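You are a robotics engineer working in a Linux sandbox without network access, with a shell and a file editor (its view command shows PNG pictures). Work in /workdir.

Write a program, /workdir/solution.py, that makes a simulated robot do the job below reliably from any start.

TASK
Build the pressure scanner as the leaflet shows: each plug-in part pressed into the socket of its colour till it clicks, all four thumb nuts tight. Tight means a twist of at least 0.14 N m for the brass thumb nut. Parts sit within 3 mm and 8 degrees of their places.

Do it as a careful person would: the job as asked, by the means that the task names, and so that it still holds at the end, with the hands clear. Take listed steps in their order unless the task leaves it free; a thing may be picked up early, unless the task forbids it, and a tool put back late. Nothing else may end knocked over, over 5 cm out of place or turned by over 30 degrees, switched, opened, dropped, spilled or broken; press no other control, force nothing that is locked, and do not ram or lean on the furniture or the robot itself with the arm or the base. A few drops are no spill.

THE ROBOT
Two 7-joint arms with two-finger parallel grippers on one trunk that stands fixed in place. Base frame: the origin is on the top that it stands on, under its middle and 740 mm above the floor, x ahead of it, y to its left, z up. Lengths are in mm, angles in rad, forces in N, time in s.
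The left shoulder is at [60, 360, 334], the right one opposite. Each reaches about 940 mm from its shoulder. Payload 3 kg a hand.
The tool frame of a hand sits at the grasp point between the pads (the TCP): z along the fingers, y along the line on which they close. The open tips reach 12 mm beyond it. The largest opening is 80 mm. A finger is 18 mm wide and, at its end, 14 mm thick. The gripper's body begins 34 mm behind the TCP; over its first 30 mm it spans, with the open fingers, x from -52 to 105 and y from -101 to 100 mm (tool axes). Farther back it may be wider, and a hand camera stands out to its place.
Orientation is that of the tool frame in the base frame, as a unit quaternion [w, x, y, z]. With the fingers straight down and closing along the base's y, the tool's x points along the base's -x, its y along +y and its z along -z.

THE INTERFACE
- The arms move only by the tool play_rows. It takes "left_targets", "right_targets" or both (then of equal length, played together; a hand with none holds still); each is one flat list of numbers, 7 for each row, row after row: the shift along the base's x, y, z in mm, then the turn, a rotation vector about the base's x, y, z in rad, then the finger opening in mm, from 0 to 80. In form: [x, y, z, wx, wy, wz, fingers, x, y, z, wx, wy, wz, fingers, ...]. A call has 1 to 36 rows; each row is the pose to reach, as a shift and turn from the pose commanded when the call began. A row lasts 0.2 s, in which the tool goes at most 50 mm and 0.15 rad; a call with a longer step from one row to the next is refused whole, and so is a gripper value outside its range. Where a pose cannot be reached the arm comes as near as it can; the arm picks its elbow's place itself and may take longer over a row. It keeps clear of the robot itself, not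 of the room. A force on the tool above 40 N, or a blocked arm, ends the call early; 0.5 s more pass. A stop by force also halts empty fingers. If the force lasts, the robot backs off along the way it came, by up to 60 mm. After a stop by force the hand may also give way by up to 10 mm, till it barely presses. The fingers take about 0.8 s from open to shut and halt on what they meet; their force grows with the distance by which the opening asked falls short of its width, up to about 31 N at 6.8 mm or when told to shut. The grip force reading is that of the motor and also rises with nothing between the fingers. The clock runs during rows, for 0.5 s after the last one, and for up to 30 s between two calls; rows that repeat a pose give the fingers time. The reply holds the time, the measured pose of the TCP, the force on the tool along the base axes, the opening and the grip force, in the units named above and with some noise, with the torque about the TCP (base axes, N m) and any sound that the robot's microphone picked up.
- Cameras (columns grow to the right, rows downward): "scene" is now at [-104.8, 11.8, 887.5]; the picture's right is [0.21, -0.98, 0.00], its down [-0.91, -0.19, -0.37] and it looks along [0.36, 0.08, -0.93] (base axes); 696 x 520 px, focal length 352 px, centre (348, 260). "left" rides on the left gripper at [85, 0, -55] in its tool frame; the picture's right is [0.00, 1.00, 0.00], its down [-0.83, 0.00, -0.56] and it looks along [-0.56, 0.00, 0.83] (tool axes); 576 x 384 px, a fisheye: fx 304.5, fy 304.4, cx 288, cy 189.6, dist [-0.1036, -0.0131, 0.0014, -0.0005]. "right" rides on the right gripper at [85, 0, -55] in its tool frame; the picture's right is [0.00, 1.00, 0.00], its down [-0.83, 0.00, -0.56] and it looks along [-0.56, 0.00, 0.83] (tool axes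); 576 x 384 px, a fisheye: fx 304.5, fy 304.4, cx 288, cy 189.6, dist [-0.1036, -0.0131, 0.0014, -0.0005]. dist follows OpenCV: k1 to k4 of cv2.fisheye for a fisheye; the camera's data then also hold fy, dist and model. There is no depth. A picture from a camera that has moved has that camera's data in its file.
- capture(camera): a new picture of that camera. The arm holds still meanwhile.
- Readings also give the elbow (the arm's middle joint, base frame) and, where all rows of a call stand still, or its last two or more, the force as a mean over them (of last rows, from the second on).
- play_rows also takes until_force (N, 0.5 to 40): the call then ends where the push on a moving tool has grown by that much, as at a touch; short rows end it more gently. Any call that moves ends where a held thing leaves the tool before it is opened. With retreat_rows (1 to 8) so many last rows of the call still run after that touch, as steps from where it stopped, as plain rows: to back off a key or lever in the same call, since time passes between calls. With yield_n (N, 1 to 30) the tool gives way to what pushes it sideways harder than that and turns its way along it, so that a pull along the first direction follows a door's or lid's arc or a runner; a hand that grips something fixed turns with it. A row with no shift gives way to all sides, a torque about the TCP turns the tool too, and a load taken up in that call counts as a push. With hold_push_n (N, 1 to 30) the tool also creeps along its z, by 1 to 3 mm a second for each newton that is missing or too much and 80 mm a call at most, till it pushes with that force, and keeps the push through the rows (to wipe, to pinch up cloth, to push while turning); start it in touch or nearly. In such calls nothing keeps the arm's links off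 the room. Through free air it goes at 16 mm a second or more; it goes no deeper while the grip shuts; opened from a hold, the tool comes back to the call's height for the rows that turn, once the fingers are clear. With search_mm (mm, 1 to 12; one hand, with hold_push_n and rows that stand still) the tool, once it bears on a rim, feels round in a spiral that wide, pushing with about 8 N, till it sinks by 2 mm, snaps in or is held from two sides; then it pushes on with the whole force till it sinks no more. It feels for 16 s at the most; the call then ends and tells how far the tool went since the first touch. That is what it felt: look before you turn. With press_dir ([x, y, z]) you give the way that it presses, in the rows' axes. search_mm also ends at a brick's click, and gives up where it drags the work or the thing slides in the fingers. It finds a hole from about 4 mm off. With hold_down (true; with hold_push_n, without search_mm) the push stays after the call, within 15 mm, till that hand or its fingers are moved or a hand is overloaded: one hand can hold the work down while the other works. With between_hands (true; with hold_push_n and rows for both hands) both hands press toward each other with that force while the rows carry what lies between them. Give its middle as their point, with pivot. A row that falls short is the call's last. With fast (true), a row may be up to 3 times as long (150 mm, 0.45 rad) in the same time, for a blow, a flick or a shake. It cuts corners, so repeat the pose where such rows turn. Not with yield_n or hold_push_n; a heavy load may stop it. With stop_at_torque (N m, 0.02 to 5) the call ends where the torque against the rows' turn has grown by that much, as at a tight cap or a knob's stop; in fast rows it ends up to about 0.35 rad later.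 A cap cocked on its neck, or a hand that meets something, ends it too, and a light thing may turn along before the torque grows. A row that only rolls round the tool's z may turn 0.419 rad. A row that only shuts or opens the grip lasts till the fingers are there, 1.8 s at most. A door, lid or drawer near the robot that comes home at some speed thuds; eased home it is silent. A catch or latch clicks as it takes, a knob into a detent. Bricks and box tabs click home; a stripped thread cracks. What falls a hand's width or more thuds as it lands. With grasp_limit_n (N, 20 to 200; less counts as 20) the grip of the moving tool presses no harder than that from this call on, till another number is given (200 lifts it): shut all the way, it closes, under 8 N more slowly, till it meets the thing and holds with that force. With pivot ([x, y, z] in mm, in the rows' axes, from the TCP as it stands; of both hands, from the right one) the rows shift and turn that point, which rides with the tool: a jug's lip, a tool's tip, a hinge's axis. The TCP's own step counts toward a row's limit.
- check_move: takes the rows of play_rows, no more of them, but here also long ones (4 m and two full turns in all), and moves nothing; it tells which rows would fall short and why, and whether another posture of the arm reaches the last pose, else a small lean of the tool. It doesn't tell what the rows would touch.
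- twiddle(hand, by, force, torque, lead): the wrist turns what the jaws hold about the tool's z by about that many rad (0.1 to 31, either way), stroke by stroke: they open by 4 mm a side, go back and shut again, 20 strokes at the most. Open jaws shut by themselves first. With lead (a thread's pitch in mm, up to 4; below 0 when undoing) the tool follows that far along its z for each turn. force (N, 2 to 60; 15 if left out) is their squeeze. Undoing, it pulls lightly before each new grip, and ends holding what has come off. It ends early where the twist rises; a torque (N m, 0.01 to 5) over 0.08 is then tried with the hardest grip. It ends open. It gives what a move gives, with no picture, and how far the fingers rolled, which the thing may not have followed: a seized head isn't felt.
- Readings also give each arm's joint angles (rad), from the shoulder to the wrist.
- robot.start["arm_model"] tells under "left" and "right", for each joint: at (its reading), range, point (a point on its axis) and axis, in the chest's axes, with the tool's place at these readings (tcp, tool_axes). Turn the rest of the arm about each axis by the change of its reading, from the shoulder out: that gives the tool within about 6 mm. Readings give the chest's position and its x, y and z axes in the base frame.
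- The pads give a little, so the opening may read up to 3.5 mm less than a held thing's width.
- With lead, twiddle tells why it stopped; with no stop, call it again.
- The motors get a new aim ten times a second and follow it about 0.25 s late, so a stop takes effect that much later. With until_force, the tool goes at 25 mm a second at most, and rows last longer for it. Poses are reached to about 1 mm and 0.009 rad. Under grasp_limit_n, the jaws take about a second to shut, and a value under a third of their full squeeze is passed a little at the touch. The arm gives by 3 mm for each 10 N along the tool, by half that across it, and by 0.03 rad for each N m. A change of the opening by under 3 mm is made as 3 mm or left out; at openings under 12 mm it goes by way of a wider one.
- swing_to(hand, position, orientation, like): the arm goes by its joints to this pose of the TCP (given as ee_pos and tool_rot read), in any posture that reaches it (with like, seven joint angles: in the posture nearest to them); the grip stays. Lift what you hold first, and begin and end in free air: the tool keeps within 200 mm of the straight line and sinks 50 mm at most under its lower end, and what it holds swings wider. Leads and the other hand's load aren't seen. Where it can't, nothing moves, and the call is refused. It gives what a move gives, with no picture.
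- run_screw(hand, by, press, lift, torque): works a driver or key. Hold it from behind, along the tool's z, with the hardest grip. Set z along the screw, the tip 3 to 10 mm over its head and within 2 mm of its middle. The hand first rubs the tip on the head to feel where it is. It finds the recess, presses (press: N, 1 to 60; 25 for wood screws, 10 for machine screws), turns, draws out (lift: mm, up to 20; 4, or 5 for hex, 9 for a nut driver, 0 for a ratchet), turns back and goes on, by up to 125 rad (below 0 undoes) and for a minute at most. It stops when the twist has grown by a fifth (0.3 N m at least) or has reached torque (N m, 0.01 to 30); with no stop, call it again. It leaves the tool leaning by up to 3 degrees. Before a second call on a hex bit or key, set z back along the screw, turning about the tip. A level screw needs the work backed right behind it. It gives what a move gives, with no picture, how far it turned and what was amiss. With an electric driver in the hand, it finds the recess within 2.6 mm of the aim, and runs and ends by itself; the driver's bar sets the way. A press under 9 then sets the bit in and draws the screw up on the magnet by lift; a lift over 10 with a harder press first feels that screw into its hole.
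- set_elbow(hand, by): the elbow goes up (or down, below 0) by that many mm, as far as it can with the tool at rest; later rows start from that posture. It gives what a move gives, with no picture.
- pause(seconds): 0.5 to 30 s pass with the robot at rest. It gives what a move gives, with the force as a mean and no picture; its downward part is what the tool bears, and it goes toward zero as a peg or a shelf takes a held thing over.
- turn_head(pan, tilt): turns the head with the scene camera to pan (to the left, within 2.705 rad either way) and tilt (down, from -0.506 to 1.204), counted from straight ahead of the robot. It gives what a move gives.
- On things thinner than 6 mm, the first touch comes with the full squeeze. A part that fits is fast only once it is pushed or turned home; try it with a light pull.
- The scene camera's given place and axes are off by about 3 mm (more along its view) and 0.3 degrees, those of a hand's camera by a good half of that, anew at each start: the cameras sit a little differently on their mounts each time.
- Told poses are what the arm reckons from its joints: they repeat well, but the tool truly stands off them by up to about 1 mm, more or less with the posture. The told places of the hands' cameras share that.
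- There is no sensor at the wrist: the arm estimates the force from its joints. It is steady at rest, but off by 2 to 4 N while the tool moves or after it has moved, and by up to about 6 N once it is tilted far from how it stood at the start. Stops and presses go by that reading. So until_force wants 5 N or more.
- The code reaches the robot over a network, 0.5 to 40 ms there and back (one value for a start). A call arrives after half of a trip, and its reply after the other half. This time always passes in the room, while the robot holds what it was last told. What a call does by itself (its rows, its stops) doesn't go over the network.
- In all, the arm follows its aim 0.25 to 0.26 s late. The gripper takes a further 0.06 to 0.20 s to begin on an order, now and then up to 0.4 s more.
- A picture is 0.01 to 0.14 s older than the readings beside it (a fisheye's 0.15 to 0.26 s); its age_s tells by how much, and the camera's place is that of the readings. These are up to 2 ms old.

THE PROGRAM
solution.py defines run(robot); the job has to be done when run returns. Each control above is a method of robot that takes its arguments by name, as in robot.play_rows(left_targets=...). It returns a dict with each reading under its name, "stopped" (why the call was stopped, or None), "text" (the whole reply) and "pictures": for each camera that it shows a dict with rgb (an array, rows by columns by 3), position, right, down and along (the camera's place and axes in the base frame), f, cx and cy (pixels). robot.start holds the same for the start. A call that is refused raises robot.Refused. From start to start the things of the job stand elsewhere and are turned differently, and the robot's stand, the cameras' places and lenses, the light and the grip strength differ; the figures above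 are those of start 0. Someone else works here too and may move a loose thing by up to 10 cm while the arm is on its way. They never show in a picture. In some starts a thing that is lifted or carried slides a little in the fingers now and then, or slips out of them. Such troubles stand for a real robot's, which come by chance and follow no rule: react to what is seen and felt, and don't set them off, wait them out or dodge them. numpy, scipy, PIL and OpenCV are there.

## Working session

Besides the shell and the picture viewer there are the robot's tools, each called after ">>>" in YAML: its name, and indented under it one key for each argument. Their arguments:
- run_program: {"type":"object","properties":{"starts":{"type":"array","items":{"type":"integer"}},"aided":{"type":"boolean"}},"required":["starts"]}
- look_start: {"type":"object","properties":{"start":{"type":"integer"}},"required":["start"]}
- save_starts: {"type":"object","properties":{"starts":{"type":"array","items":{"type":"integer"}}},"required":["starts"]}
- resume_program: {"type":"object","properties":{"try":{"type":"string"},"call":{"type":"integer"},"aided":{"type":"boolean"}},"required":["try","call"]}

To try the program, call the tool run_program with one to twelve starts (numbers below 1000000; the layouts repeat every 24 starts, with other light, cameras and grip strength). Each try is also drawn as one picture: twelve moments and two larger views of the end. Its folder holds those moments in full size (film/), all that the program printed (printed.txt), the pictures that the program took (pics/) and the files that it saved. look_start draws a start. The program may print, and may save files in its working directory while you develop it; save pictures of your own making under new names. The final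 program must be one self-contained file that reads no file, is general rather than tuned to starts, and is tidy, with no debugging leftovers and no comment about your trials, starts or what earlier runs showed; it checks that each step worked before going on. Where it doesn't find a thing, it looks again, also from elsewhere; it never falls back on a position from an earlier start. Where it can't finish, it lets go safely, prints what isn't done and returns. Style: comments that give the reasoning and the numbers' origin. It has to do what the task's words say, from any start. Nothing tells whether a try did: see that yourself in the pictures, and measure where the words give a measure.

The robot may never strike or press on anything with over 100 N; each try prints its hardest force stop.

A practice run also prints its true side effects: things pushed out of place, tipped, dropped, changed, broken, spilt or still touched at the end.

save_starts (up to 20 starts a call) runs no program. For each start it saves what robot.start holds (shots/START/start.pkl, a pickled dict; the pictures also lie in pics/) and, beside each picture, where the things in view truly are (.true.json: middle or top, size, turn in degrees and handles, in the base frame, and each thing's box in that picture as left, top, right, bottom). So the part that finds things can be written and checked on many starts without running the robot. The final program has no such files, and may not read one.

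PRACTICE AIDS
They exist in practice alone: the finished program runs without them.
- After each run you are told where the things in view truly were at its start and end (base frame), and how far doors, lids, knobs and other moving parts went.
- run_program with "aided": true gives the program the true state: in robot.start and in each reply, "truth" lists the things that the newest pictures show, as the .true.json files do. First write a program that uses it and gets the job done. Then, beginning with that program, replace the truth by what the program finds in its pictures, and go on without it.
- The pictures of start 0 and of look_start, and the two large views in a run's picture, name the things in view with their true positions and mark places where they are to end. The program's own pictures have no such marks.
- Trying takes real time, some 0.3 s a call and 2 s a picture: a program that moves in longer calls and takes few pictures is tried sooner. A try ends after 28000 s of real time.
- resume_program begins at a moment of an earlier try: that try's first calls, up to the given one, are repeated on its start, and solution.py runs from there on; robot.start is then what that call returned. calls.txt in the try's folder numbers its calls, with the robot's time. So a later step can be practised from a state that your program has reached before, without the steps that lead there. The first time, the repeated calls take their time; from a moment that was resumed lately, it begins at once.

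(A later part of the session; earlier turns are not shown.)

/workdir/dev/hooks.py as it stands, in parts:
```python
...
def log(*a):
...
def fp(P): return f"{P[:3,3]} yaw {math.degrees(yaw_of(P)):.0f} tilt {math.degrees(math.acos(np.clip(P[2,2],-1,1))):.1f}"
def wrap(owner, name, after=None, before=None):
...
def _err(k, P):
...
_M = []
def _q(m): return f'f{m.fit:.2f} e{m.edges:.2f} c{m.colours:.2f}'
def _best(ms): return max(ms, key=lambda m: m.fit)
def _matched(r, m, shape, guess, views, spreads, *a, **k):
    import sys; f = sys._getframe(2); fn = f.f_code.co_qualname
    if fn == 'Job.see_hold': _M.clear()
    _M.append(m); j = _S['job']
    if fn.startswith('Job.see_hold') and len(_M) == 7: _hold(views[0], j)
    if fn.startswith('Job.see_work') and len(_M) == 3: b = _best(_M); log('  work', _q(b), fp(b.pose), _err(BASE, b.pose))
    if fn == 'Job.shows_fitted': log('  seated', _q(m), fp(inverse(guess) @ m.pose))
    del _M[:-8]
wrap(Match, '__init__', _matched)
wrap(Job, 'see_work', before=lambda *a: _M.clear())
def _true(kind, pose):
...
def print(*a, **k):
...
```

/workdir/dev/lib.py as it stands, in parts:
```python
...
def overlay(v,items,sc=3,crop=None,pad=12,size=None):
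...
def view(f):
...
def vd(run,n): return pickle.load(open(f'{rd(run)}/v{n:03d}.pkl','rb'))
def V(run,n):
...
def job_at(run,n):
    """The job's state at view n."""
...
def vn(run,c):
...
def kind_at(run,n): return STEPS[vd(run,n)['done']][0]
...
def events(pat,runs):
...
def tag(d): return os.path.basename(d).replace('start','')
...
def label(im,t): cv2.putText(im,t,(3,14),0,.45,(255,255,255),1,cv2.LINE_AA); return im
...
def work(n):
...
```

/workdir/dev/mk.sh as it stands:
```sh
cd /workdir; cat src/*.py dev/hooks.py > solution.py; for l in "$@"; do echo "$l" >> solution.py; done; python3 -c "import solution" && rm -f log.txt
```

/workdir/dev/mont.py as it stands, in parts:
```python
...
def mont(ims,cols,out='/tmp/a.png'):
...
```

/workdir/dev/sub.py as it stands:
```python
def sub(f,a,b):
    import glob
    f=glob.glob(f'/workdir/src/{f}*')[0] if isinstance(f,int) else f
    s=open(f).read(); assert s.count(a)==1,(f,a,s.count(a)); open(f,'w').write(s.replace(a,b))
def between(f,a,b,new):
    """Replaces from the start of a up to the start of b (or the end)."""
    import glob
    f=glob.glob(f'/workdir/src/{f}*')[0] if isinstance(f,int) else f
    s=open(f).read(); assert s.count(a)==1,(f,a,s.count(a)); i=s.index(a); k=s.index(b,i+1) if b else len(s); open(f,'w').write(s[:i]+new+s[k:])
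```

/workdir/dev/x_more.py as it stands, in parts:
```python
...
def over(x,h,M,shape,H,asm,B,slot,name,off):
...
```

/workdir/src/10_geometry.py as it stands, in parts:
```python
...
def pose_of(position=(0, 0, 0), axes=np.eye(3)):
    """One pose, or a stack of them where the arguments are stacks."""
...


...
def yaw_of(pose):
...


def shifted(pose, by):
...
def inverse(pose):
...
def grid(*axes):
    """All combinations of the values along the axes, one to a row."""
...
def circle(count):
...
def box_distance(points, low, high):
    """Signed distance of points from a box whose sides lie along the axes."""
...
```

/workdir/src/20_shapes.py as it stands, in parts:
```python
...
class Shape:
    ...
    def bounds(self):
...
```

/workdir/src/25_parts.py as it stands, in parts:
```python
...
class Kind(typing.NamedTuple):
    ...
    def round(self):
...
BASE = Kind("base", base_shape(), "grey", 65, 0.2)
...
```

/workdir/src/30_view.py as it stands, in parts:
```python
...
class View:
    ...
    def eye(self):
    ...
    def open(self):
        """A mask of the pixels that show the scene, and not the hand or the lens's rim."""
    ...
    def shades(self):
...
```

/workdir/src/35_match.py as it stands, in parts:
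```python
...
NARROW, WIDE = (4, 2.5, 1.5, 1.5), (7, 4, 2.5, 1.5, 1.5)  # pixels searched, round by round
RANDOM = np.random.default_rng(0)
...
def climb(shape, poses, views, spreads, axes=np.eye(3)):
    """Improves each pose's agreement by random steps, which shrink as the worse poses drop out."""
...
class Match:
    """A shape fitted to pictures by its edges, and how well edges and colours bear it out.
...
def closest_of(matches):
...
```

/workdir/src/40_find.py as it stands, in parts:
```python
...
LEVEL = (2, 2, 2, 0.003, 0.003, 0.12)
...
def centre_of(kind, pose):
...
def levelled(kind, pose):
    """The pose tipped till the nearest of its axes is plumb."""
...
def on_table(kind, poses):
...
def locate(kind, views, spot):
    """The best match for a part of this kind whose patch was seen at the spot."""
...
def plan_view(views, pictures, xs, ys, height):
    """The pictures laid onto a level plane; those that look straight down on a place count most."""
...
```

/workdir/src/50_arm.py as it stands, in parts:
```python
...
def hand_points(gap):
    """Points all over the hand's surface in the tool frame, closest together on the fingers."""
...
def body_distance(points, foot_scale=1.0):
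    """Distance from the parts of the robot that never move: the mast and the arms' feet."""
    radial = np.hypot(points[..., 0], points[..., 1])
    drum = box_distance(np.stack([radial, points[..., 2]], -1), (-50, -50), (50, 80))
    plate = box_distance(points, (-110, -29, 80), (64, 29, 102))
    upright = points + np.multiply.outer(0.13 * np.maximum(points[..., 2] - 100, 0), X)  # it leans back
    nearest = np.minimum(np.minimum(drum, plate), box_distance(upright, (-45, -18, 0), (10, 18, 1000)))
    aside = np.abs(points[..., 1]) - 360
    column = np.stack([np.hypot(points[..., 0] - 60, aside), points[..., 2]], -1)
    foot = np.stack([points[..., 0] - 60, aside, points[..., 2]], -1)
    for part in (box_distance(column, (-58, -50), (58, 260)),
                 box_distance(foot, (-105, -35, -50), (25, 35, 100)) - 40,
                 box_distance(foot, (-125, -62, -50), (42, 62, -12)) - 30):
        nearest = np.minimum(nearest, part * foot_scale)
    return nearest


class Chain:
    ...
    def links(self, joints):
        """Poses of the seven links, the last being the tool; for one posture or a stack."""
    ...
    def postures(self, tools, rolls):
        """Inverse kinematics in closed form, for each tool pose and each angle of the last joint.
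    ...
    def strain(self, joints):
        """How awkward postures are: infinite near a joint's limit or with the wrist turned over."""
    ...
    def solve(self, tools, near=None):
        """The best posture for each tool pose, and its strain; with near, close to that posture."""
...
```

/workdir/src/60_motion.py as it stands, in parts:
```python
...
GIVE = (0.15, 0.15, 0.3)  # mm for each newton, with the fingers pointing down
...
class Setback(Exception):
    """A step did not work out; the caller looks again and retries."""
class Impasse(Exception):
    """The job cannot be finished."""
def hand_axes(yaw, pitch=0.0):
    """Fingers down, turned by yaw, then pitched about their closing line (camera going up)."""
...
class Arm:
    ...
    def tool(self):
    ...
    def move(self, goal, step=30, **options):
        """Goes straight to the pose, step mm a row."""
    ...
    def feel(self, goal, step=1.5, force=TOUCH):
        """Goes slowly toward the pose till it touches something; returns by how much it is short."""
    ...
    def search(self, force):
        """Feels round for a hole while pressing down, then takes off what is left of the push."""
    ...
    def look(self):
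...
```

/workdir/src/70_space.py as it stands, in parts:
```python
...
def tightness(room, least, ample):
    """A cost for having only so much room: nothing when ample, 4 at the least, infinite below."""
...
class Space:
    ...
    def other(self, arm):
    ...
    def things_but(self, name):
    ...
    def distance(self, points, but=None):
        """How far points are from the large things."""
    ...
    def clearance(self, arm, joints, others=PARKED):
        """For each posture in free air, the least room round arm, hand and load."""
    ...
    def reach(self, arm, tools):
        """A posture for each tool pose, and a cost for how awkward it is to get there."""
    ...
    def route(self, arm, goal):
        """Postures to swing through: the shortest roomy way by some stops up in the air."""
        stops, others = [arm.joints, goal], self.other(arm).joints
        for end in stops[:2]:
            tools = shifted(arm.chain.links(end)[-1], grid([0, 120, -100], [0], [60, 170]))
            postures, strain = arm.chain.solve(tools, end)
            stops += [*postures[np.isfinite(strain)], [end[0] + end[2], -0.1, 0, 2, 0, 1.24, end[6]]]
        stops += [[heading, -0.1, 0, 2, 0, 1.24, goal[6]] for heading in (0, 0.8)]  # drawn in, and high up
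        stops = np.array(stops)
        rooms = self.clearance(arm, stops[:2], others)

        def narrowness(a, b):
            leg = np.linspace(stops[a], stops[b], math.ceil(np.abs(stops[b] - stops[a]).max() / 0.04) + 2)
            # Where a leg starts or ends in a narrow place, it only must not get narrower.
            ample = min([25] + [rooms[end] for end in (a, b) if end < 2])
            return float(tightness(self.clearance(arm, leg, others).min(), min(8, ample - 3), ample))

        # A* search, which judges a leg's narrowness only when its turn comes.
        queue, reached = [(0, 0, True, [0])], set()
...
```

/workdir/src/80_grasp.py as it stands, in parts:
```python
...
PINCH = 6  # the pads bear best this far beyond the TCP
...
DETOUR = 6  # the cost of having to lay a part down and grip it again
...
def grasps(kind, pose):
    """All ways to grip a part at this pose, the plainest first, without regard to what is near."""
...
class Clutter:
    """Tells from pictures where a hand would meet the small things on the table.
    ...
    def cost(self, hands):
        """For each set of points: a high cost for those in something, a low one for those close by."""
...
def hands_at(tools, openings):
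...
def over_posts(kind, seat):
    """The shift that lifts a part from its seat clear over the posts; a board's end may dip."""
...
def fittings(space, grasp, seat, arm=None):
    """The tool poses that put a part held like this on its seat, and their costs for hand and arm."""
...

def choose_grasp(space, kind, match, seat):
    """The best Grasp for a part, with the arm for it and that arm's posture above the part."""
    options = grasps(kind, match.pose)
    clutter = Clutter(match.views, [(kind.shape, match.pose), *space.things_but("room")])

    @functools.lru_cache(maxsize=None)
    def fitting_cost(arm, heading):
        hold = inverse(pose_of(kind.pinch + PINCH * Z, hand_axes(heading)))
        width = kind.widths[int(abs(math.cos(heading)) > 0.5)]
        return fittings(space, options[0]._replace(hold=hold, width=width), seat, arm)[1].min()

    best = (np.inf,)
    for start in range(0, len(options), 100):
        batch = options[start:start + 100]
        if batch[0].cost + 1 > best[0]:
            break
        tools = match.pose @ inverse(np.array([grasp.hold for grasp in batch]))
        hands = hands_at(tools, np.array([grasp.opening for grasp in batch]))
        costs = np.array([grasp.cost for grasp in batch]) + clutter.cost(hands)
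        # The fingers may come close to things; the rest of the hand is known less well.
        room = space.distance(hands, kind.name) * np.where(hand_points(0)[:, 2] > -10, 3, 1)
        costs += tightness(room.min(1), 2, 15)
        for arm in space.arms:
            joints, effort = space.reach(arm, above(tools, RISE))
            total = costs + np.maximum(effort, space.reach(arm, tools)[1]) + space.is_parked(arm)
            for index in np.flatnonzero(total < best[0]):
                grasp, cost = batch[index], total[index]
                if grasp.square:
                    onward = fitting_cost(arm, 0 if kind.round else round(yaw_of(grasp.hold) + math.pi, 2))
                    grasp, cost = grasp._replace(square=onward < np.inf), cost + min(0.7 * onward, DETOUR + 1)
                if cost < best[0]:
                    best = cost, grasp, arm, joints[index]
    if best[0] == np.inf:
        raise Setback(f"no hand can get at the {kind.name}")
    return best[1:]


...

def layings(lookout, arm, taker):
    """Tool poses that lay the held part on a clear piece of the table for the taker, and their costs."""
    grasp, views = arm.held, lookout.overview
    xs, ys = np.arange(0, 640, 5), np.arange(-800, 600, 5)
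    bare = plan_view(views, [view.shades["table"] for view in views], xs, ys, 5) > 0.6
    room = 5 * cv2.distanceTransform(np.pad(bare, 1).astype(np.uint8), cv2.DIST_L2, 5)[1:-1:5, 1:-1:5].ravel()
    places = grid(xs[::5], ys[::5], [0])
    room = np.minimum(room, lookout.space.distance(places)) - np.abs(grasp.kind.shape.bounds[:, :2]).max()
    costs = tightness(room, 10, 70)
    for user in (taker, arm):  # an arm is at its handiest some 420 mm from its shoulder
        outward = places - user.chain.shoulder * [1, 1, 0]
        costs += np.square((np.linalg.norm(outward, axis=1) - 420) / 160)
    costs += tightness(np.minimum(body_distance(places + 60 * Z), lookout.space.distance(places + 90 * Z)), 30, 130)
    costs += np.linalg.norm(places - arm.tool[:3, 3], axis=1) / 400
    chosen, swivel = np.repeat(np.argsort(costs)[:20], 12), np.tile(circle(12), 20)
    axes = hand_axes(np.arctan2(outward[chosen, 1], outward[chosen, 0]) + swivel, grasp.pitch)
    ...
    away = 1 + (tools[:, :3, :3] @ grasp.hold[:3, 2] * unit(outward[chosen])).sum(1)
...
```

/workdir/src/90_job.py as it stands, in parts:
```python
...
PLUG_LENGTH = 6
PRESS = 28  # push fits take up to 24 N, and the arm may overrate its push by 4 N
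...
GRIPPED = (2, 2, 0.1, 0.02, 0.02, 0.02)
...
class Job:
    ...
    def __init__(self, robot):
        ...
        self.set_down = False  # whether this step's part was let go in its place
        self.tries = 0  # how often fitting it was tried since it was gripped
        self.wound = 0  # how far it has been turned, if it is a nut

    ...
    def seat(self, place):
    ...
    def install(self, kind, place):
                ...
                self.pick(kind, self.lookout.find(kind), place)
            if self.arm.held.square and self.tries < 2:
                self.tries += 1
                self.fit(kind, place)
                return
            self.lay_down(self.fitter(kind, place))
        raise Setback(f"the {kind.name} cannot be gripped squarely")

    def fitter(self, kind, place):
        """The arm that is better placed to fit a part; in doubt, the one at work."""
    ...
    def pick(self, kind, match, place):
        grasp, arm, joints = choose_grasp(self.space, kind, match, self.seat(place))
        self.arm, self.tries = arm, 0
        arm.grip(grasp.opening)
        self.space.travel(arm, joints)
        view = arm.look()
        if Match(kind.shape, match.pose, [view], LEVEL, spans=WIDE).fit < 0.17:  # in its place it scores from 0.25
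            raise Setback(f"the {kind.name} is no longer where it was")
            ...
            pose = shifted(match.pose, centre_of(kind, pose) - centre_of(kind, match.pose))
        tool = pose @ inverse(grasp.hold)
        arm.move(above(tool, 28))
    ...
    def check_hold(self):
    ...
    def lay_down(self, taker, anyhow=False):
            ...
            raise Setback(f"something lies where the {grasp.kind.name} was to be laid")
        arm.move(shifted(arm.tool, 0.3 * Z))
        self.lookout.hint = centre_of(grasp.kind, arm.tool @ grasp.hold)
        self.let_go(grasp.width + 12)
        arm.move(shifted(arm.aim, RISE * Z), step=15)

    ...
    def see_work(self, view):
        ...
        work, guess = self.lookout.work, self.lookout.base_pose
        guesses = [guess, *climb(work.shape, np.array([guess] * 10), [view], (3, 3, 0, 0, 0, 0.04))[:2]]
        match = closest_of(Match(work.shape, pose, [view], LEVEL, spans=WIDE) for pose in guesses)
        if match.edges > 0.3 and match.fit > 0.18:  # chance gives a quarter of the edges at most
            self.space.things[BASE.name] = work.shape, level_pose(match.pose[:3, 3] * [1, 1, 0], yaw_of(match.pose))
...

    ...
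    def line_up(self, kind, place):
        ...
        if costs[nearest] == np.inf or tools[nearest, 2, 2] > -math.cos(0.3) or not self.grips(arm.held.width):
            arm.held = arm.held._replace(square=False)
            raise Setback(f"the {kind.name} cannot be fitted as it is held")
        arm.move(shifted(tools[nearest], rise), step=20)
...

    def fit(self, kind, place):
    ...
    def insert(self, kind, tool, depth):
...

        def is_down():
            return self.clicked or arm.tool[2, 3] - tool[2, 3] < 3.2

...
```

```bash
cd /workdir; cat > /tmp/t.py <<'E'
exec(open('/workdir/dev/lib.py').read())
ev=events('!! pick.*no longer where it was',['034'])
seen=set(); ims=[]
for d,n,l in ev:
    key=(d,) if tag(d)=='034_2' else (d,n)
    if key in seen: continue
    seen.add(key)
    k=kind_at(d,n); vs=[V(d,n-2),V(d,n-1)]; v=V(d,n)
    T=[t for t in vd(d,n-1)['truth'] if k.name.split()[0] in t['name']]; t=min(T,key=lambda t:np.linalg.norm(t['centre'][:2]-v.tool[:2,3]))
    m=locate(k,vs,np.array(t['centre'])+3*Z); h=Match(k.shape,m.pose,[v],LEVEL,spans=WIDE)
    print(tag(d),n,k.name,t['centre'],[u['centre'] for u in vd(d,n)['truth'] if u['name']==t['name']],round(m.quality,2),'hover e',round(h.edges,2),'c',round(h.colours,2))
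    if tag(d)=='034_2': ims.append(label(overlay(v,[(k.shape,h.pose),(k.shape,m.pose)],1.2),f'{tag(d)} {n}'))
mont(ims[:9],1)
E
python3 /tmp/t.py; for s in 11 18 20 7 23; do dev/lg 034_$s -a | grep -v "view\|PRINT" | grep -B3 "!! .*\(stopped on its way\|something lies\|go home\|no free\)" | cut -c1-125; echo ==; done
```

```text
034_18 78 spacer [448.0, -14.0, 10.0] [[326.0, 65.0, 33.0], [448.0, -14.0, 10.0], [334.0, 197.0, 33.0], [372.0, 79.0, 33.0]] 0.75 hover e 0.28 c -0.43
034_2 68 spacer [103.0, 24.0, 10.0] [[103.0, 24.0, 10.0], [320.0, -21.0, 33.0], [178.0, -51.0, 10.0], [100.0, -144.0, 10.0]] 0.74 hover e 0.04 c -0.47
034_23 42 yellow sensor [375.0, 50.0, 12.0] [[292.0, 42.0, 12.0]] 0.52 hover e 0.06 c -1.0
034_23 87 spacer [348.0, -175.0, 10.0] [[348.0, -175.0, 10.0]] 0.76 hover e 0.21 c -0.41
034_23 90 spacer [348.0, -175.0, 10.0] [[348.0, -175.0, 10.0]] 0.74 hover e 0.16 c -0.45
034_23 93 spacer [348.0, -175.0, 10.0] [[348.0, -175.0, 10.0]] 0.74 hover e 0.18 c -0.43
c49 . swing r [127.3 203.8 168.9] F [0.6 0.4 -0.3] gap 40.6
c49 !! call Refused it found no way there; nothing moved
c50 . play_ r [130.2 207.1 199.1] F [0.9 -0.6 0.1] gap 40.6
c50 !! install Setback the arm was stopped on its way
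--
c485 hold f0.66 e0.69 c0.90 [-0.4 -0.3 -0. ] 0 | slid f0.67 e0.71 c0.91 [0.1 -0.1 -0.3] 1 TRUE [0.1 0.5 -1.4] tilt 9
c486 . play_ r [275.6 -20. 48.3] F [1.5 -0.8 2.9] gap 17.4
c487 . play_ r [275.4 -20.4 36. ] F [0.8 -1.9 3. ] gap 17.4 uf STOP touch
c487 !! lay_down Setback something lies where the blue sensor was to be laid
--
c1090 . play_ r [262.9 135. 82.5] F [-0.4 -1.1 2.3] gap 19.2
c1091 . play_ r [262.8 135.7 73.5] F [-0.2 0. 3.7] gap 19.2 {'until_force': 12} STOP touch
c1092 . play_ r [261.6 133.5 72.6] F [-1. -0.5 3.6] gap 19.2 {'hold_push_n': 12, 'search_mm': 4} STOP it sank and bears again
c1092 !! insert Setback the controller did not go home
--
c1097 . play_ r [261.9 134.2 81.9] F [-1.6 -1.1 0.4] gap 19.2
c1098 . play_ r [262.2 134.2 73.3] F [-1.7 0.1 2.7] gap 19.2 {'until_force': 12} STOP touch
c1099 . play_ r [260.2 133.1 72.5] F [-0.1 0.9 2.7] gap 19.2 {'hold_push_n': 12, 'search_mm': 4} STOP it sank and bears again
c1099 !! insert Setback the controller did not go home
--
c1125 . play_ r [260.9 133.6 82.8] F [0.1 0.3 2.5] gap 19.2
c1126 . play_ r [261.4 133.3 73. ] F [-0.7 0.3 2.9] gap 19.2 {'until_force': 12} STOP touch
c1127 . play_ r [260.5 132.8 72.3] F [-0.3 2.2 1.3] gap 19.2 {'hold_push_n': 12, 'search_mm': 4} STOP it sank and bears again
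c1127 !! insert Setback the controller did not go home
==
c646 . play_ r [170.8 237.8 92.4] F [1.6 2.9 -1.3] gap 25.6
c646 !! call Refused it found no way there; nothing moved
c647 . play_ r [163.9 241. 81. ] F [0.1 2.8 -2. ] gap 25.6
c647 !! pick Setback the arm was stopped on its way
--
c803 . play_ l [326.4 149. 82.1] F [0.4 0. 0. ] gap 19.2
c804 . play_ l [328. 148.4 72.5] F [2.6 1. 1.8] gap 19.2 {'until_force': 12} STOP touch
c805 . play_ l [328.1 149.6 72.1] F [-0.6 0.2 0.1] gap 19.2 {'hold_push_n': 12, 'search_mm': 4} STOP it sank and bears again,
c805 !! insert Setback the controller did not go home
--
c810 . play_ l [326.4 148.8 81.4] F [-0.5 0.8 -1.2] gap 19.2
c811 . play_ l [327.4 148.5 76.4] F [1.2 1. -0.1] gap 19.2 {'until_force': 12} STOP touch
c812 . play_ l [327.6 150.2 72.8] F [0.9 0.4 2.8] gap 19.2 {'hold_push_n': 12, 'search_mm': 4} STOP it sank and bears again, 
c812 !! insert Setback the controller did not go home
==
c57 . swing r [275.3 339.7 93.4] F [1.2 -0.4 0.7] gap 18.5
c57 !! call Refused it found no way there; nothing moved
c58 . play_ r [262.7 351.5 86.2] F [0.8 0.6 1.3] gap 18.5
c58 !! pick Setback the arm was stopped on its way
--
c67 . swing r [266.6 364.6 64.5] F [2.6 0.9 0.3] gap 18.5
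c67 !! call Refused it found no way there; nothing moved
c68 . play_ r [256.9 366.6 67.6] F [2.5 2.2 2.3] gap 18.5
c68 !! pick Setback the arm was stopped on its way
--
c76 . swing r [298.5 372.4 103.4] F [0.9 0.9 -0.3] gap 18.5
c76 !! call Refused it found no way there; nothing moved
c77 . play_ r [258.5 370.5 84.1] F [1.7 0.6 1.8] gap 18.5
c77 !! pick Setback the arm was stopped on its way
--
c100 hold f0.03 e0.12 c-0.43 [-0.2 -0.4 0. ] -0 | slid f0.05 e0.14 c-0.32 [0.1 0.1 -0.6] -29 TRUE [-7.1 2.4 -4.5] tilt 20
c101 . play_ l [346.6 -342. 47. ] F [-0.1 0.2 -0.3] gap 37.4
c102 . play_ l [346.3 -341.4 30.7] F [0.2 0.4 0.9] gap 37.4 uf STOP touch
c102 !! lay_down Setback something lies where the sensor board was to be laid
--
c796 hold f0.47 e0.61 c0.55 [-0.2 0.4 0. ] 0 | slid f0.48 e0.61 c0.55 [-0.8 0.2 0.5] 1 TRUE [-0.1 1.3 0.2] tilt 0
c797 . play_ l [151.9 -26.7 48. ] F [0.5 -1.7 2.3] gap 39.2
c798 . play_ l [152.2 -26.9 27.4] F [-2. -3.8 3.5] gap 39.2 uf STOP touch
c798 !! lay_down Setback something lies where the controller was to be laid
--
c820 hold f0.54 e0.62 c0.74 [-0.1 0.1 0.1] 1 | slid f0.55 e0.63 c0.75 [-0.5 0.1 0.4] 1 TRUE [0.1 1.1 -0.6] tilt 0
c821 . play_ l [153.2 -24.7 49.3] F [-0.7 -1.5 1.8] gap 39.2
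c822 . play_ l [155.1 -23.9 26.2] F [1.1 -0.4 2.3] gap 39.2 uf STOP touch
c822 !! lay_down Setback something lies where the controller was to be laid
==
c224 . play_ l [119.8 -146.5 18.1] F [0.2 -0.1 0.1] gap 11.2
c225 grip 11.2 35.6 f0.66 e0.69 c0.90 [-2.5 -0.1 -0. ]
c226 . play_ l [119.7 -145.9 68.4] F [0.3 1.3 -2.5] gap 11.2
c226 !! line_up Setback there is no free way for the arm
c226 STEP 6 spacer (62, 40, 23)
c226 !! line_up Setback there is no free way for the arm
--
c736 hold f0.47 e0.53 c0.77 [0.1 0.3 0. ] -0 | slid f0.50 e0.56 c0.76 [-0.6 0. 0.4] 1 TRUE [0.1 -1.4 0.2] tilt 0
c737 . play_ l [153.3 -3.3 54.1] F [0. 0.7 -1.8] gap 15.1
c738 . play_ l [153.2 -3.2 34.9] F [-0.6 0.1 -0.4] gap 15.1 uf STOP touch
c738 !! lay_down Setback something lies where the terminal block was to be laid
--
c741 hold f0.46 e0.52 c0.75 [0.1 -0.1 0. ] -0 | slid f0.48 e0.54 c0.75 [-0.6 0.1 0.3] 2 TRUE [0.8 -1.1 0.7] tilt 1
c742 . play_ l [154.2 -1.1 53.5] F [0.7 0. -1.4] gap 15.1
c743 . play_ l [154.1 -1.1 40.5] F [0.6 -0.4 -1.3] gap 15.1 uf STOP touch
c743 !! lay_down Setback something lies where the terminal block was to be laid
==
c80 . play_ l [325.8 -227.2 19. ] F [0.4 0.5 1.4] gap 17.1
c81 grip 17.1 43.2 f0.44 e0.57 c0.54 [1.7 0.1 0. ]
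c82 . play_ l [325.8 -226.6 69.6] F [0.8 1.3 -2. ] gap 17.1
c82 !! line_up Setback there is no free way for the arm
--
c836 . play_ l [246. -229. 20.6] F [-0.7 0.5 0.8] gap 19.2
c837 grip 19.2 43.0 f0.45 e0.56 c0.60 [1.5 0. -0. ]
c838 . play_ l [245.3 -228.8 70.3] F [-0.5 0.8 -1.7] gap 19.2
c838 !! line_up Setback there is no free way for the arm
c838 STEP 14 terminal block (24, 16, 49.3)
c838 !! line_up Setback there is no free way for the arm
==
```

View /tmp/a.png

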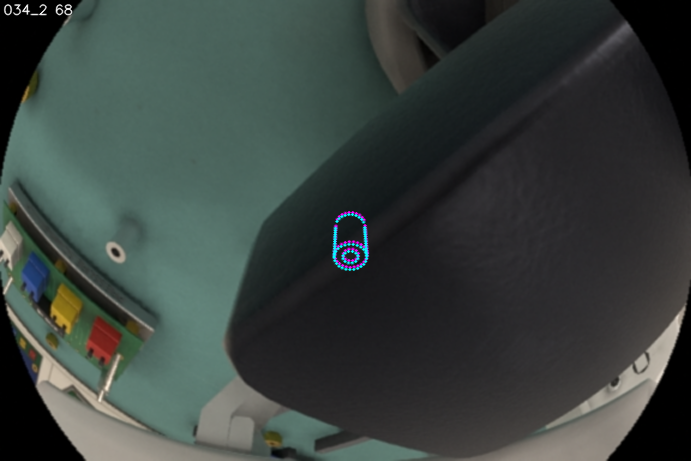

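```bash
cd /workdir; cat > /tmp/t.py <<'E'
import re,glob,sys
import numpy as np
for d in sorted(sum((glob.glob(f'/workdir/runs/{r}_*') for r in sys.argv[2:]),[])):
    k=None; out=None
    for l in open(d+'/log.txt'):
        m=re.search(r'STEP \d+ ([a-z ]+)',l)
        if m: k=m.group(1)
        m=re.search(r'insert at \[(.*?)\]',l)
        if m and sys.argv[1] in k: t=np.array(m.group(1).split(),float); out=[]
        elif out is not None:
            m=re.search(r'play_ . \[(.*?)\]',l)
            if m and '{' in l: p=np.array(m.group(1).split(),float)-t; out.append(('S' if 'search' in l else 'P' if '28' in l.split('{')[1][:20] else 'f')+f'{p[2]:.1f}({np.hypot(*p[:2]):.1f})'+'*'*('snap' in l))
            if 'INSERTED' in l or '!! insert' in l: print(d.split('/')[-1].replace('start',''),*out,'FAIL'*('!!' in l),end=' | '); out=None
print()
E
python3 /tmp/t.py controller 028 031 034; python3 /tmp/t.py terminal 028 031 034;  python3 /tmp/t.py "red sensor" 034
```

```text
028_0 f4.4(1.4) S0.1(1.8)* f-0.1(1.8)  | 028_1 f4.9(1.6) S0.2(2.1)* f0.0(2.3)  | 028_13 f4.0(0.7) S0.0(1.2)* f-0.3(0.9)  | 028_19 f3.6(0.6) S0.5(0.4)* f0.1(0.4)  | 028_4 f4.5(0.6) S0.0(1.7)* f-0.2(1.8)  | 028_5 f7.2(0.4) S0.0(1.4)* f-0.3(1.6)  | 031_14 f4.5(0.7) S2.5(0.9) P0.2(0.8)*  | 031_6 f5.2(1.6) S3.0(2.2) P0.0(1.9)*  | 031_8 f6.9(0.9) S0.3(1.6)*  | 034_11 f4.4(0.9) S3.5(1.6) FAIL | 034_11 f4.2(0.7) S3.4(1.9) FAIL | 034_11 f3.9(0.4) S3.2(0.7) FAIL | 034_11 f3.6(0.6) S2.5(0.9) P-0.3(0.8)*  | 034_18 f3.8(1.2) S3.4(1.6) FAIL | 034_18 f7.7(0.6) S4.1(2.0) FAIL | 034_18 f4.2(1.1) S2.9(1.4) P0.2(1.2)*  | 034_20 f5.3(0.9) S-0.1(1.6)*  | 034_23 f3.7(1.2) S0.4(1.0)*  | 034_7 f3.4(0.9) S2.5(0.8) P-0.1(1.0)*  | 
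028_0 f2.9(0.7) f1.7(0.9)  | 028_1 f1.2(1.3) f0.1(1.5)*  | 028_13 f1.4(0.4) f-0.4(0.3)*  | 028_19 f1.6(0.9) f0.0(1.0)*  | 028_4 f1.6(1.3) f0.4(1.1)*  | 028_5 f1.2(0.8) f0.1(0.8)*  | 031_14 f1.5(0.5) P0.2(1.2)*  | 031_6 f3.0(1.4) P0.1(1.9)*  | 031_8 f1.2(0.8) P0.1(1.2)*  | 034_11 f1.6(0.4) P0.6(0.2)*  | 034_18 f1.3(0.6) P0.1(0.7)*  | 034_20 f1.6(1.5) P0.3(1.5)*  | 034_23 f1.2(0.6) P0.2(0.2)*  | 034_7 f1.2(0.5) P0.0(0.1)*  | 
034_11 f1.6(0.8) P0.3(0.8)*  | 034_18 f1.6(0.9) P0.1(1.3)*  | 034_2 f1.5(0.2) P0.1(0.1)*  | 034_20 f1.2(0.8) P-0.9(0.9)*  | 034_23 f1.6(0.6) P0.2(1.0)*  | 034_7 f2.5(1.1) P0.3(1.4)*  | 
```

```bash
cd /workdir; cat > /tmp/t.py <<'E'
exec(open('/workdir/dev/lib.py').read())
for run,c in (('034_7',226),('034_23',82),('034_23',838)):
    n=vn(run,c)
    j=job_at(run,n); d=vd(run,n); k,place=j.to_do[0]; arm=j.arm; sp=j.space
    arm.held=grasps(k,np.eye(4))[0]._replace(hold=d['hold'])
    q,s=arm.chain.solve(shifted(arm.tool,50*Z)[None],arm.joints); arm.link.readings[arm.side+'_joint angles']=q[0]
    print(run,k.name,arm.side,q,sp.clearance(arm,q))
    tools,costs=fittings(sp,arm.held,j.seat(place),arm); print(costs.min(), fittings(sp,arm.held,j.seat(place),sp.other(arm))[1].min())
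    T=shifted(tools[costs.argmin()],over_posts(k,j.seat(place)))[None]
    g=sp.reach(arm,T)[0][0]; print(g)
    print(sp.clearance(arm,np.linspace(arm.joints,g,20)).round())
    for h in (60,170):
        for e in (arm.joints,g):
            u,s=arm.chain.solve(shifted(arm.chain.links(e)[-1],h*Z)[None],e); print(h,u,s,sp.clearance(arm,np.linspace(e,u[0],12)).round())
E
python3 /tmp/t.py; dev/lg 034_23 60 84 -g GRASP;  dev/lg 034_7 215 230 -g GRASP
```

```text
034_7 spacer left [[ 0.94  0.44  0.46  2.33 -0.46  0.45 -0.58]] [21.61]
5.350518329199485 0.5717637350175417
[-0.87  0.93  1.48  2.89 -1.47  0.93 -1.02]
[ 22.   6.  -7. -17. -25. -30. -33. -34. -34. -32. -28. -23. -18. -11.  -4.   4.  12.  13.   8.  15.]
60 [[ 0.91  0.27  0.52  2.36 -0.27  0.56 -0.71]] [0.3] [22. 26. 26. 26. 26. 26. 26. 26. 26. 25. 25. 25.]
60 [[ 2.92 -1.98 -1.49  2.67  1.44 -1.97 -3.7 ]] [inf] [ 15.  -5. -14.  27.  82.  47.  43.  89.  99.  77.  57.  42.]
170 [[ 0.96  0.02  0.5   2.32 -0.02  0.81 -0.89]] [0.24] [22. 27. 28. 29. 31. 32. 32. 31. 29. 26. 23. 20.]
170 [[ 0.37 -0.88  0.7   2.89  0.6   1.08 -2.41]] [2.98] [15. 15.  3. -5. -7.  4. 25. 32. 34. 36. 40. 44.]
034_23 white sensor left [[ 1.04  0.67  0.11  1.83 -0.11  0.65 -0.46]] [21.39]
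5.643011864930482 1.449586888124594
[-0.89  0.83  1.48  2.86 -1.41  0.84  0.35]
[ 21.  -1. -19. -34. -45. -52. -57. -58. -56. -53. -47. -40. -31. -22. -11.  -1.   3.  -0.  11.  22.]
60 [[ 1.04  0.55  0.12  1.85 -0.09  0.75 -0.47]] [0.18] [21. 27. 32. 38. 38. 38. 39. 39. 39. 40. 40. 41.]
60 [[-0.15 -1.05  1.4   2.89  1.27  1.11 -1.4 ]] [4.45] [22. 25. 21. 20. 24. 27. 28. 30. 35. 37. 41. 34.]
170 [[ 1.03  0.38  0.13  1.8  -0.06  0.97 -0.49]] [0.15] [21. 37. 38. 40. 41. 43. 44. 44. 35. 38. 40. 43.]
170 [[ 0.59 -0.72  0.4   2.88  0.32  0.96 -0.81]] [2.55] [22. 12. -2. -4.  4. 11. 25. 34. 36. 47. 49. 51.]
034_23 terminal block left [[ 1.16  0.6   0.11  1.95 -0.11  0.6  -0.7 ]] [22.11]
4.76166440825896 0.9467060811445769
[-1.03  0.8   1.47  2.84 -1.38  0.82  0.17]
[ 22.   1. -16. -30. -40. -47. -52. -53. -52. -49. -44. -38. -30. -21. -11.  -5.  -4.   1.   4.  14.]
60 [[ 1.14  0.48  0.13  1.96 -0.09  0.71 -0.71]] [0.19] [22. 28. 29. 30. 30. 30. 29. 28. 28. 27. 27. 27.]
60 [[-0.25 -0.76  1.3   2.89  1.07  0.85 -1.45]] [4.03] [14.  2. -1.  4. -1. -1.  5. 13. 24. 36. 49. 54.]
170 [[ 1.14  0.3   0.14  1.91 -0.05  0.93 -0.74]] [0.17] [22. 30. 27. 24. 22. 23. 25. 30. 35. 35. 35. 36.]
170 [[ 0.42 -0.69  0.42  2.86  0.32  0.95 -0.97]] [1.99] [14. -5. -4. -4.  4. 17. 30. 36. 44. 49. 52. 57.]
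c74 GRASP left cost 0.0 square True lay 0.00 open 26.0 [325.5 -226.2 19.5] yaw 84 tilt 180.0 room [37.5]
c218 GRASP left cost 0.0 square True lay 0.00 open 20.0 [119.3 -146.1 18. ] yaw 45 tilt 180.0 room [27.5]
```

```bash
cd /workdir; python3 - <<'E'
exec(open('/workdir/dev/sub.py').read())
sub(50,"plate = box_distance(points, (-110, -29, 80), (64, 29, 102))","plate = box_distance(points, (-110, -29, -50), (64, 29, 102))  # no hand is to go under it")
sub(70,'''            stops += [*postures[np.isfinite(strain)], [end[0] + end[2], -0.1, 0, 2, 0, 1.24, end[6]]]
''','''            eased = end + 0.35 * np.vstack([np.eye(7)[:3], -np.eye(7)[:4]])  # one large joint moved
            stops += [*postures[np.isfinite(strain)], *eased[np.isfinite(arm.chain.strain(eased))],
                      [end[0] + end[2], -0.1, 0, 2, 0, 1.24, end[6]]]
''')
sub(70,'''        stops = np.array(stops)
        rooms = self.clearance(arm, stops[:2], others)
''','''        rooms = self.clearance(arm, np.array(stops), others)
        stops = np.array(stops)[(rooms > 8) | (np.arange(len(stops)) < 2)]
''')
between(80,"def choose_grasp(","    best = (np.inf,)",'''def crowding(space, clutter, hands, but=None):
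    """For each set of a hand's points, a cost for the small and large things near it."""
    # The fingers may come close to things; the rest of the hand is known less well.
    room = space.distance(hands, but) * np.where(hand_points(0)[:, 2] > -10, 3, 1)
    return clutter.cost(hands) + tightness(room.min(1), 2, 15)


def choose_grasp(space, kind, match, seat):
    """The best Grasp for a part, with the arm for it and that arm's posture above the part."""
    options = grasps(kind, match.pose)
    clutter = Clutter(match.views, [(kind.shape, match.pose), *space.things_but("room")])
    onward = {}  # by arm and width gripped: how hard it is to fit the part so
    for heading, width in zip((math.pi / 2, 0), kind.widths):
        plain = options[0]._replace(hold=inverse(pose_of(kind.pinch + PINCH * Z, hand_axes(heading))), width=width)
        onward.update({(arm, width): fittings(space, plain, seat, arm)[1].min() for arm in space.arms if width})
    if min(onward.values()) == np.inf:
        raise Impasse(f"no hand can get at the place of the {kind.name}")

''')
between(80,"        hands = hands_at(tools, np.array([grasp.opening for grasp in batch]))","        for arm in space.arms:\n            joints",'''        hands = hands_at(tools, np.array([grasp.opening for grasp in batch]))
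        costs = np.array([grasp.cost for grasp in batch]) + crowding(space, clutter, hands, kind.name)
''')
between(80,"                    onward = fitting_cost(","                if cost < best[0]:",'''                    handicap = onward[arm, grasp.width] - min(onward.values())
                    grasp = grasp._replace(square=handicap < 3)
                    cost += handicap if grasp.square else DETOUR
''')
between(80,"def layings(",None,'''def clear_places(lookout, kind, arms):
    """The twenty best places on the bare table for the arms to hand a part on, and their costs."""
    space, views = lookout.space, lookout.overview
    xs, ys = np.arange(0, 640, 5), np.arange(-800, 600, 5)
    bare = plan_view(views, [view.shades["table"] for view in views], xs, ys, 5) > 0.6
    room = 5 * cv2.distanceTransform(np.pad(bare, 1).astype(np.uint8), cv2.DIST_L2, 5)[1:-1:6, 1:-1:6].ravel()
    places = grid(xs[::6], ys[::6], [0])
    room = np.minimum(room, space.distance(places)) - np.abs(kind.shape.bounds[:, :2]).max()
    headroom = np.minimum(body_distance(places), space.distance(places + 90 * Z))
    # A little chance keeps the same poor place from being chosen over and over.
    costs = tightness(room, 10, 70) + tightness(headroom, 30, 130) + RANDOM.random(len(places))
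    for arm in arms:  # an arm is at its handiest some 450 mm from its shoulder
        costs += np.square((np.linalg.norm((places - arm.chain.shoulder)[:, :2], axis=1) - 450) / 180)
    best = np.argsort(costs)[:20]
    return places[best], costs[best]


def layings(lookout, arm, taker):
    """Tool poses that lay the held part where the taker can grip it better, and their costs."""
    grasp, kind, space = arm.held, arm.held.kind, lookout.space
    places, costs = (np.repeat(values, 12, 0) for values in clear_places(lookout, kind, (arm, taker)))
    laid = on_table(kind, pose_of(places, hand_axes(np.tile(circle(12), 20), grasp.pitch) @ grasp.hold[:3, :3]))
    tools = laid @ inverse(grasp.hold)
    tools = shifted(tools, max(1.5 - hands_at(tools[0], grasp.width + 12)[:, 2].min(), 0) * Z)
    resting = on_table(kind, levelled(kind, laid[0]))
    next_grasp = grasps(kind, resting)[0]
    next_tools = laid @ inverse(laid[0]) @ resting @ inverse(next_grasp.hold)
    clutter = Clutter(lookout.overview, [])
    for user, poses, opening in ((arm, tools, grasp.width + 12), (taker, next_tools, next_grasp.opening)):
        hands = hands_at(poses, opening)
        costs += clutter.cost(hands) + tightness(space.distance(hands).min(1), 8, 30) + space.reach(user, poses)[1]
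    return tools, costs
''')
# crowding is used once only: inline it again
between(80,"def crowding(","def choose_grasp(","")
sub(80,'''+ crowding(space, clutter, hands, kind.name)
''','''+ clutter.cost(hands)
        # The fingers may come close to things; the rest of the hand is known less well.
        room = space.distance(hands, kind.name) * np.where(hand_points(0)[:, 2] > -10, 3, 1)
        costs += tightness(room.min(1), 2, 15)
''')
between(90,"        view = arm.look()\n        if Match(kind.shape, match.pose","        tool = pose @ inverse(grasp.hold)",'''        close = found_again(kind.shape, match.pose, arm.look(), GRIPPED)
        if close.fit < 0.17:  # a part scores from 0.25 in its place, and the bare table under 0.05
            self.space.mishaps.append((arm, arm.aim))
            raise Setback(f"the {kind.name} is no longer where it was")
        pose = shifted(match.pose, centre_of(kind, close.pose) - centre_of(kind, match.pose))
''')
sub(90,'''        guesses = [guess, *climb(work.shape, np.array([guess] * 10), [view], (3, 3, 0, 0, 0, 0.04))[:2]]
        match = closest_of(Match(work.shape, pose, [view], LEVEL, spans=WIDE) for pose in guesses)
''','''        match = found_again(work.shape, guess, view, LEVEL)
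''')
open('/workdir/src/35_match.py','a').write('''

def found_again(shape, guess, view, spreads):
    """The Match of a thing that should stand within a few millimetres of the guess."""
    guesses = [guess, *climb(shape, np.array([guess] * 10), [view], (3, 3, 0, 0, 0, spreads[5] / 3))[:2]]
    return closest_of(Match(shape, pose, [view], spreads, spans=WIDE) for pose in guesses)
''')
sub(90,"        self.tries = 0  # how often fitting it was tried since it was gripped\n","        self.tries = 0  # with this grip: two at fitting it, then two at laying it down neatly\n")
sub(90,'''            if self.arm.held.square and self.tries < 2:
                self.tries += 1
                self.fit(kind, place)
                return
            self.lay_down(self.fitter(kind, place))
''','''            self.tries += 1
            if self.tries <= 2:
                self.fit(kind, place)
                return
            self.lay_down(self.fitter(kind, place), anyhow=self.tries > 4)
''')
sub(90,"self.arm, self.tries = arm, 0\n","self.arm, self.tries = arm, 0 if grasp.square else 2\n")
sub(90,"            arm.held = arm.held._replace(square=False)\n","            self.tries = 2\n")
between(90,"        def is_down():","        arm.move(shifted(arm.tool, 0.3 * Z))\n\n    def check_fitted",'''        def is_within(height):
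            return arm.tool[2, 3] - tool[2, 3] < height

        arm.move(shifted(tool, (depth + 7) * Z), step=12)
        arm.feel(shifted(tool, -2.5 * Z), step=1, force=12 if kind.plug else 8)  # enough to slide in on a chamfer
        if not is_within(3.2) and not self.clicked:  # it may bear on a rim
            arm.search(12 if kind.plug else 8)
        if kind.plug and is_within(PLUG_LENGTH - 0.8) and not self.clicked:
            arm.feel(shifted(arm.aim, -(PRESS * GIVE[2] + PLUG_LENGTH) * Z), step=1, force=PRESS)
        self.check_hold()
        if not (self.clicked if kind.plug else is_within(3.2)):
            raise Setback(f"the {kind.name} did not go home")
''')
sub('/workdir/dev/hooks.py',"    if fn.startswith('Job.see_work') and len(_M) == 3: b = _best(_M); log('  work', _q(b), fp(b.pose), _err(BASE, b.pose))\n","")
sub('/workdir/dev/hooks.py',"wrap(Job, 'see_work', before=lambda *a: _M.clear())","wrap(None, 'found_again', lambda b, s, g, v, sp: log('  work', _q(b), fp(b.pose), _err(BASE, b.pose)) if sp is LEVEL else log('  hover', _q(b), (b.pose - g)[:3, 3], _err(_S['job'].to_do[0][0], b.pose)))\nwrap(Job, 'see_work')")
E
cat > /tmp/t.py <<'E'
exec(open('/workdir/dev/lib.py').read())
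for d,n in (('034_18',78),('034_23',87),('034_23',90),('031_11',22),('031_20',13),('034_23',42),('031_6',51)):
    k=kind_at(d,n); vs=[V(d,n-2),V(d,n-1)]; v=V(d,n)
    T=[t for t in vd(d,n-1)['truth'] if k.name.split()[0] in t['name']]; t=min(T,key=lambda t:np.linalg.norm(t['centre'][:2]-v.tool[:2,3]))
    m=locate(k,vs,np.array(t['centre'])+3*Z); h=found_again(k.shape,m.pose,v,GRIPPED); print(d,n,round(h.fit,2),centre_of(k,h.pose)-t['centre'],centre_of(k,m.pose)-t['centre'])
for run,c in (('034_7',226),('034_23',82),('034_23',838),('034_11',131),('034_20',96)):
    n=vn(run,c)
    while vd(run,n)['hold'] is None: n+=1
    j=job_at(run,n); d=vd(run,n); k,place=j.to_do[0]; arm=j.arm; sp=j.space
    arm.held=grasps(k,np.eye(4))[0]._replace(hold=d['hold'])
    q,s=arm.chain.solve(shifted(arm.tool,50*Z)[None],arm.joints); arm.link.readings[arm.side+'_joint angles']=q[0]
    tools,costs=fittings(sp,arm.held,j.seat(place),arm)
    T=shifted(tools[costs.argmin()],over_posts(k,j.seat(place)))[None]
    g=sp.reach(arm,T)[0][0]; t=time.time()
    try: print(len(sp.route(arm,g)),end=' ')
    except Setback: print('no route',end=' ')
    print(round(time.time()-t,1),end=' '); t=time.time(); tools,costs=layings(j.lookout,arm,j.fitter(k,place)); print(round(time.time()-t,1),np.sort(costs)[[0,5,20]],tools[costs.argmin(),:3,3],np.isfinite(costs).sum())
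E
python3 /tmp/t.py
```

```text
034_18 78 0.69 [1.48 0.99 0.  ] [-1.84  0.05 -0.  ]
034_23 87 0.61 [-0.54  1.53 -0.  ] [-0.39 -1.59 -0.01]
034_23 90 0.63 [-0.63  1.17  0.01] [-0.2  -1.72  0.01]
031_11 22 0.34 [ 0.69  0.13 -0.13] [ 0.9   0.2  -0.11]
031_20 13 0.39 [ 0.6   0.7  -0.79] [ 0.86  0.17 -0.82]
034_23 42 0.0 [ 1.1  -1.76  0.24] [ 0.26 -1.77  0.24]
031_6 51 0.0 [-1.8  -0.9   0.01] [-0.94 -1.31  0.01]
3 4.4 1.4 [3.04 3.79 4.94] [390.05 130.03  18.1 ] 55
3 2.1 0.6 [3.81 4.03 4.38] [ 360.   -170.11   19.01] 144
3 2.8 0.7 [3.79 3.88 4.11] [ 449.97 -260.04   20.6 ] 165
2 3.5 0.9 [3.52 3.98 5.  ] [281.57 -26.68  14.91] 66
3 2.6 0.5 [7.01 7.18 7.89] [ 393.64 -347.9    46.45] 79
```

```bash
cd /workdir; python3 - <<'E'
exec(open('/workdir/dev/sub.py').read())
between(80,"    onward = {}  #","    if min(onward.values())",'''    onward = {}  # how hard it is to fit the part, by arm and by the hand's quarter turns against the part
    for quarter, heading in enumerate(circle(4)):
        hold = inverse(pose_of(kind.pinch + PINCH * Z, hand_axes(heading)))
        plain = options[0]._replace(hold=hold, width=kind.widths[1 - quarter % 2])
        for arm in space.arms:
            onward[arm, quarter] = fittings(space, plain, seat, arm)[1].min() if plain.width else np.inf
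''')
sub(80,"                    handicap = onward[arm, grasp.width] - min(onward.values())\n",'''                    quarter = round(yaw_of(grasp.hold) / (math.pi / 2) + 2) % 4
                    handicap = onward[arm, quarter] - min(onward.values())
''')
E
cat > /tmp/t.py <<'E'
exec(open('/workdir/dev/lib.py').read())
for q,h in enumerate(circle(4)):
    hold=inverse(pose_of(PINCH*Z,hand_axes(h))); print(q,round(yaw_of(hold)/(math.pi/2)+2)%4, int(abs(math.cos(h))>.5), 1-q%2)
for run,c in (('034_7',218),('034_23',74),('034_2',252),('034_20',24),('034_18',24)):
    n=vn(run,c); j=job_at(run,n); k,place=j.to_do[0]; vs=[V(run,n-1),V(run,n)]
    T=[t for t in vd(run,n)['truth'] if k.name.split()[0] in t['name']]; t=min(T,key=lambda t:np.linalg.norm(t['centre'][:2]-vs[1].tool[:2,3]))
    m=locate(k,vs,np.array(t['centre'])+3*Z); t0=time.time(); g,a,q=choose_grasp(j.space,k,m,j.seat(place)); print(run,k.name,t['centre'],a.side,g.square,g.cost,g.width,g.pitch,round(time.time()-t0,1))
E
python3 /tmp/t.py; sh dev/mk.sh "ATTEMPTS=8"
```

```text
0 0 1 1
1 1 0 0
2 2 1 1
3 3 0 0
034_7 spacer [118.0, -147.0, 10.0] left False 0.0 12 0.0 2.5
034_23 white sensor [325.0, -225.0, 12.0] right True 0.0 18 0.0 0.3
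034_2 spacer [103.0, 24.0, 10.0] left True 0.0 12 0.0 3.1
034_20 sensor board [233.0, 371.0, 17.0] left False 8.32 36 0.86 0.3
034_18 sensor board [167.0, 139.0, 8.0] right True 0.6000000000000001 14 0.0 0.3
```

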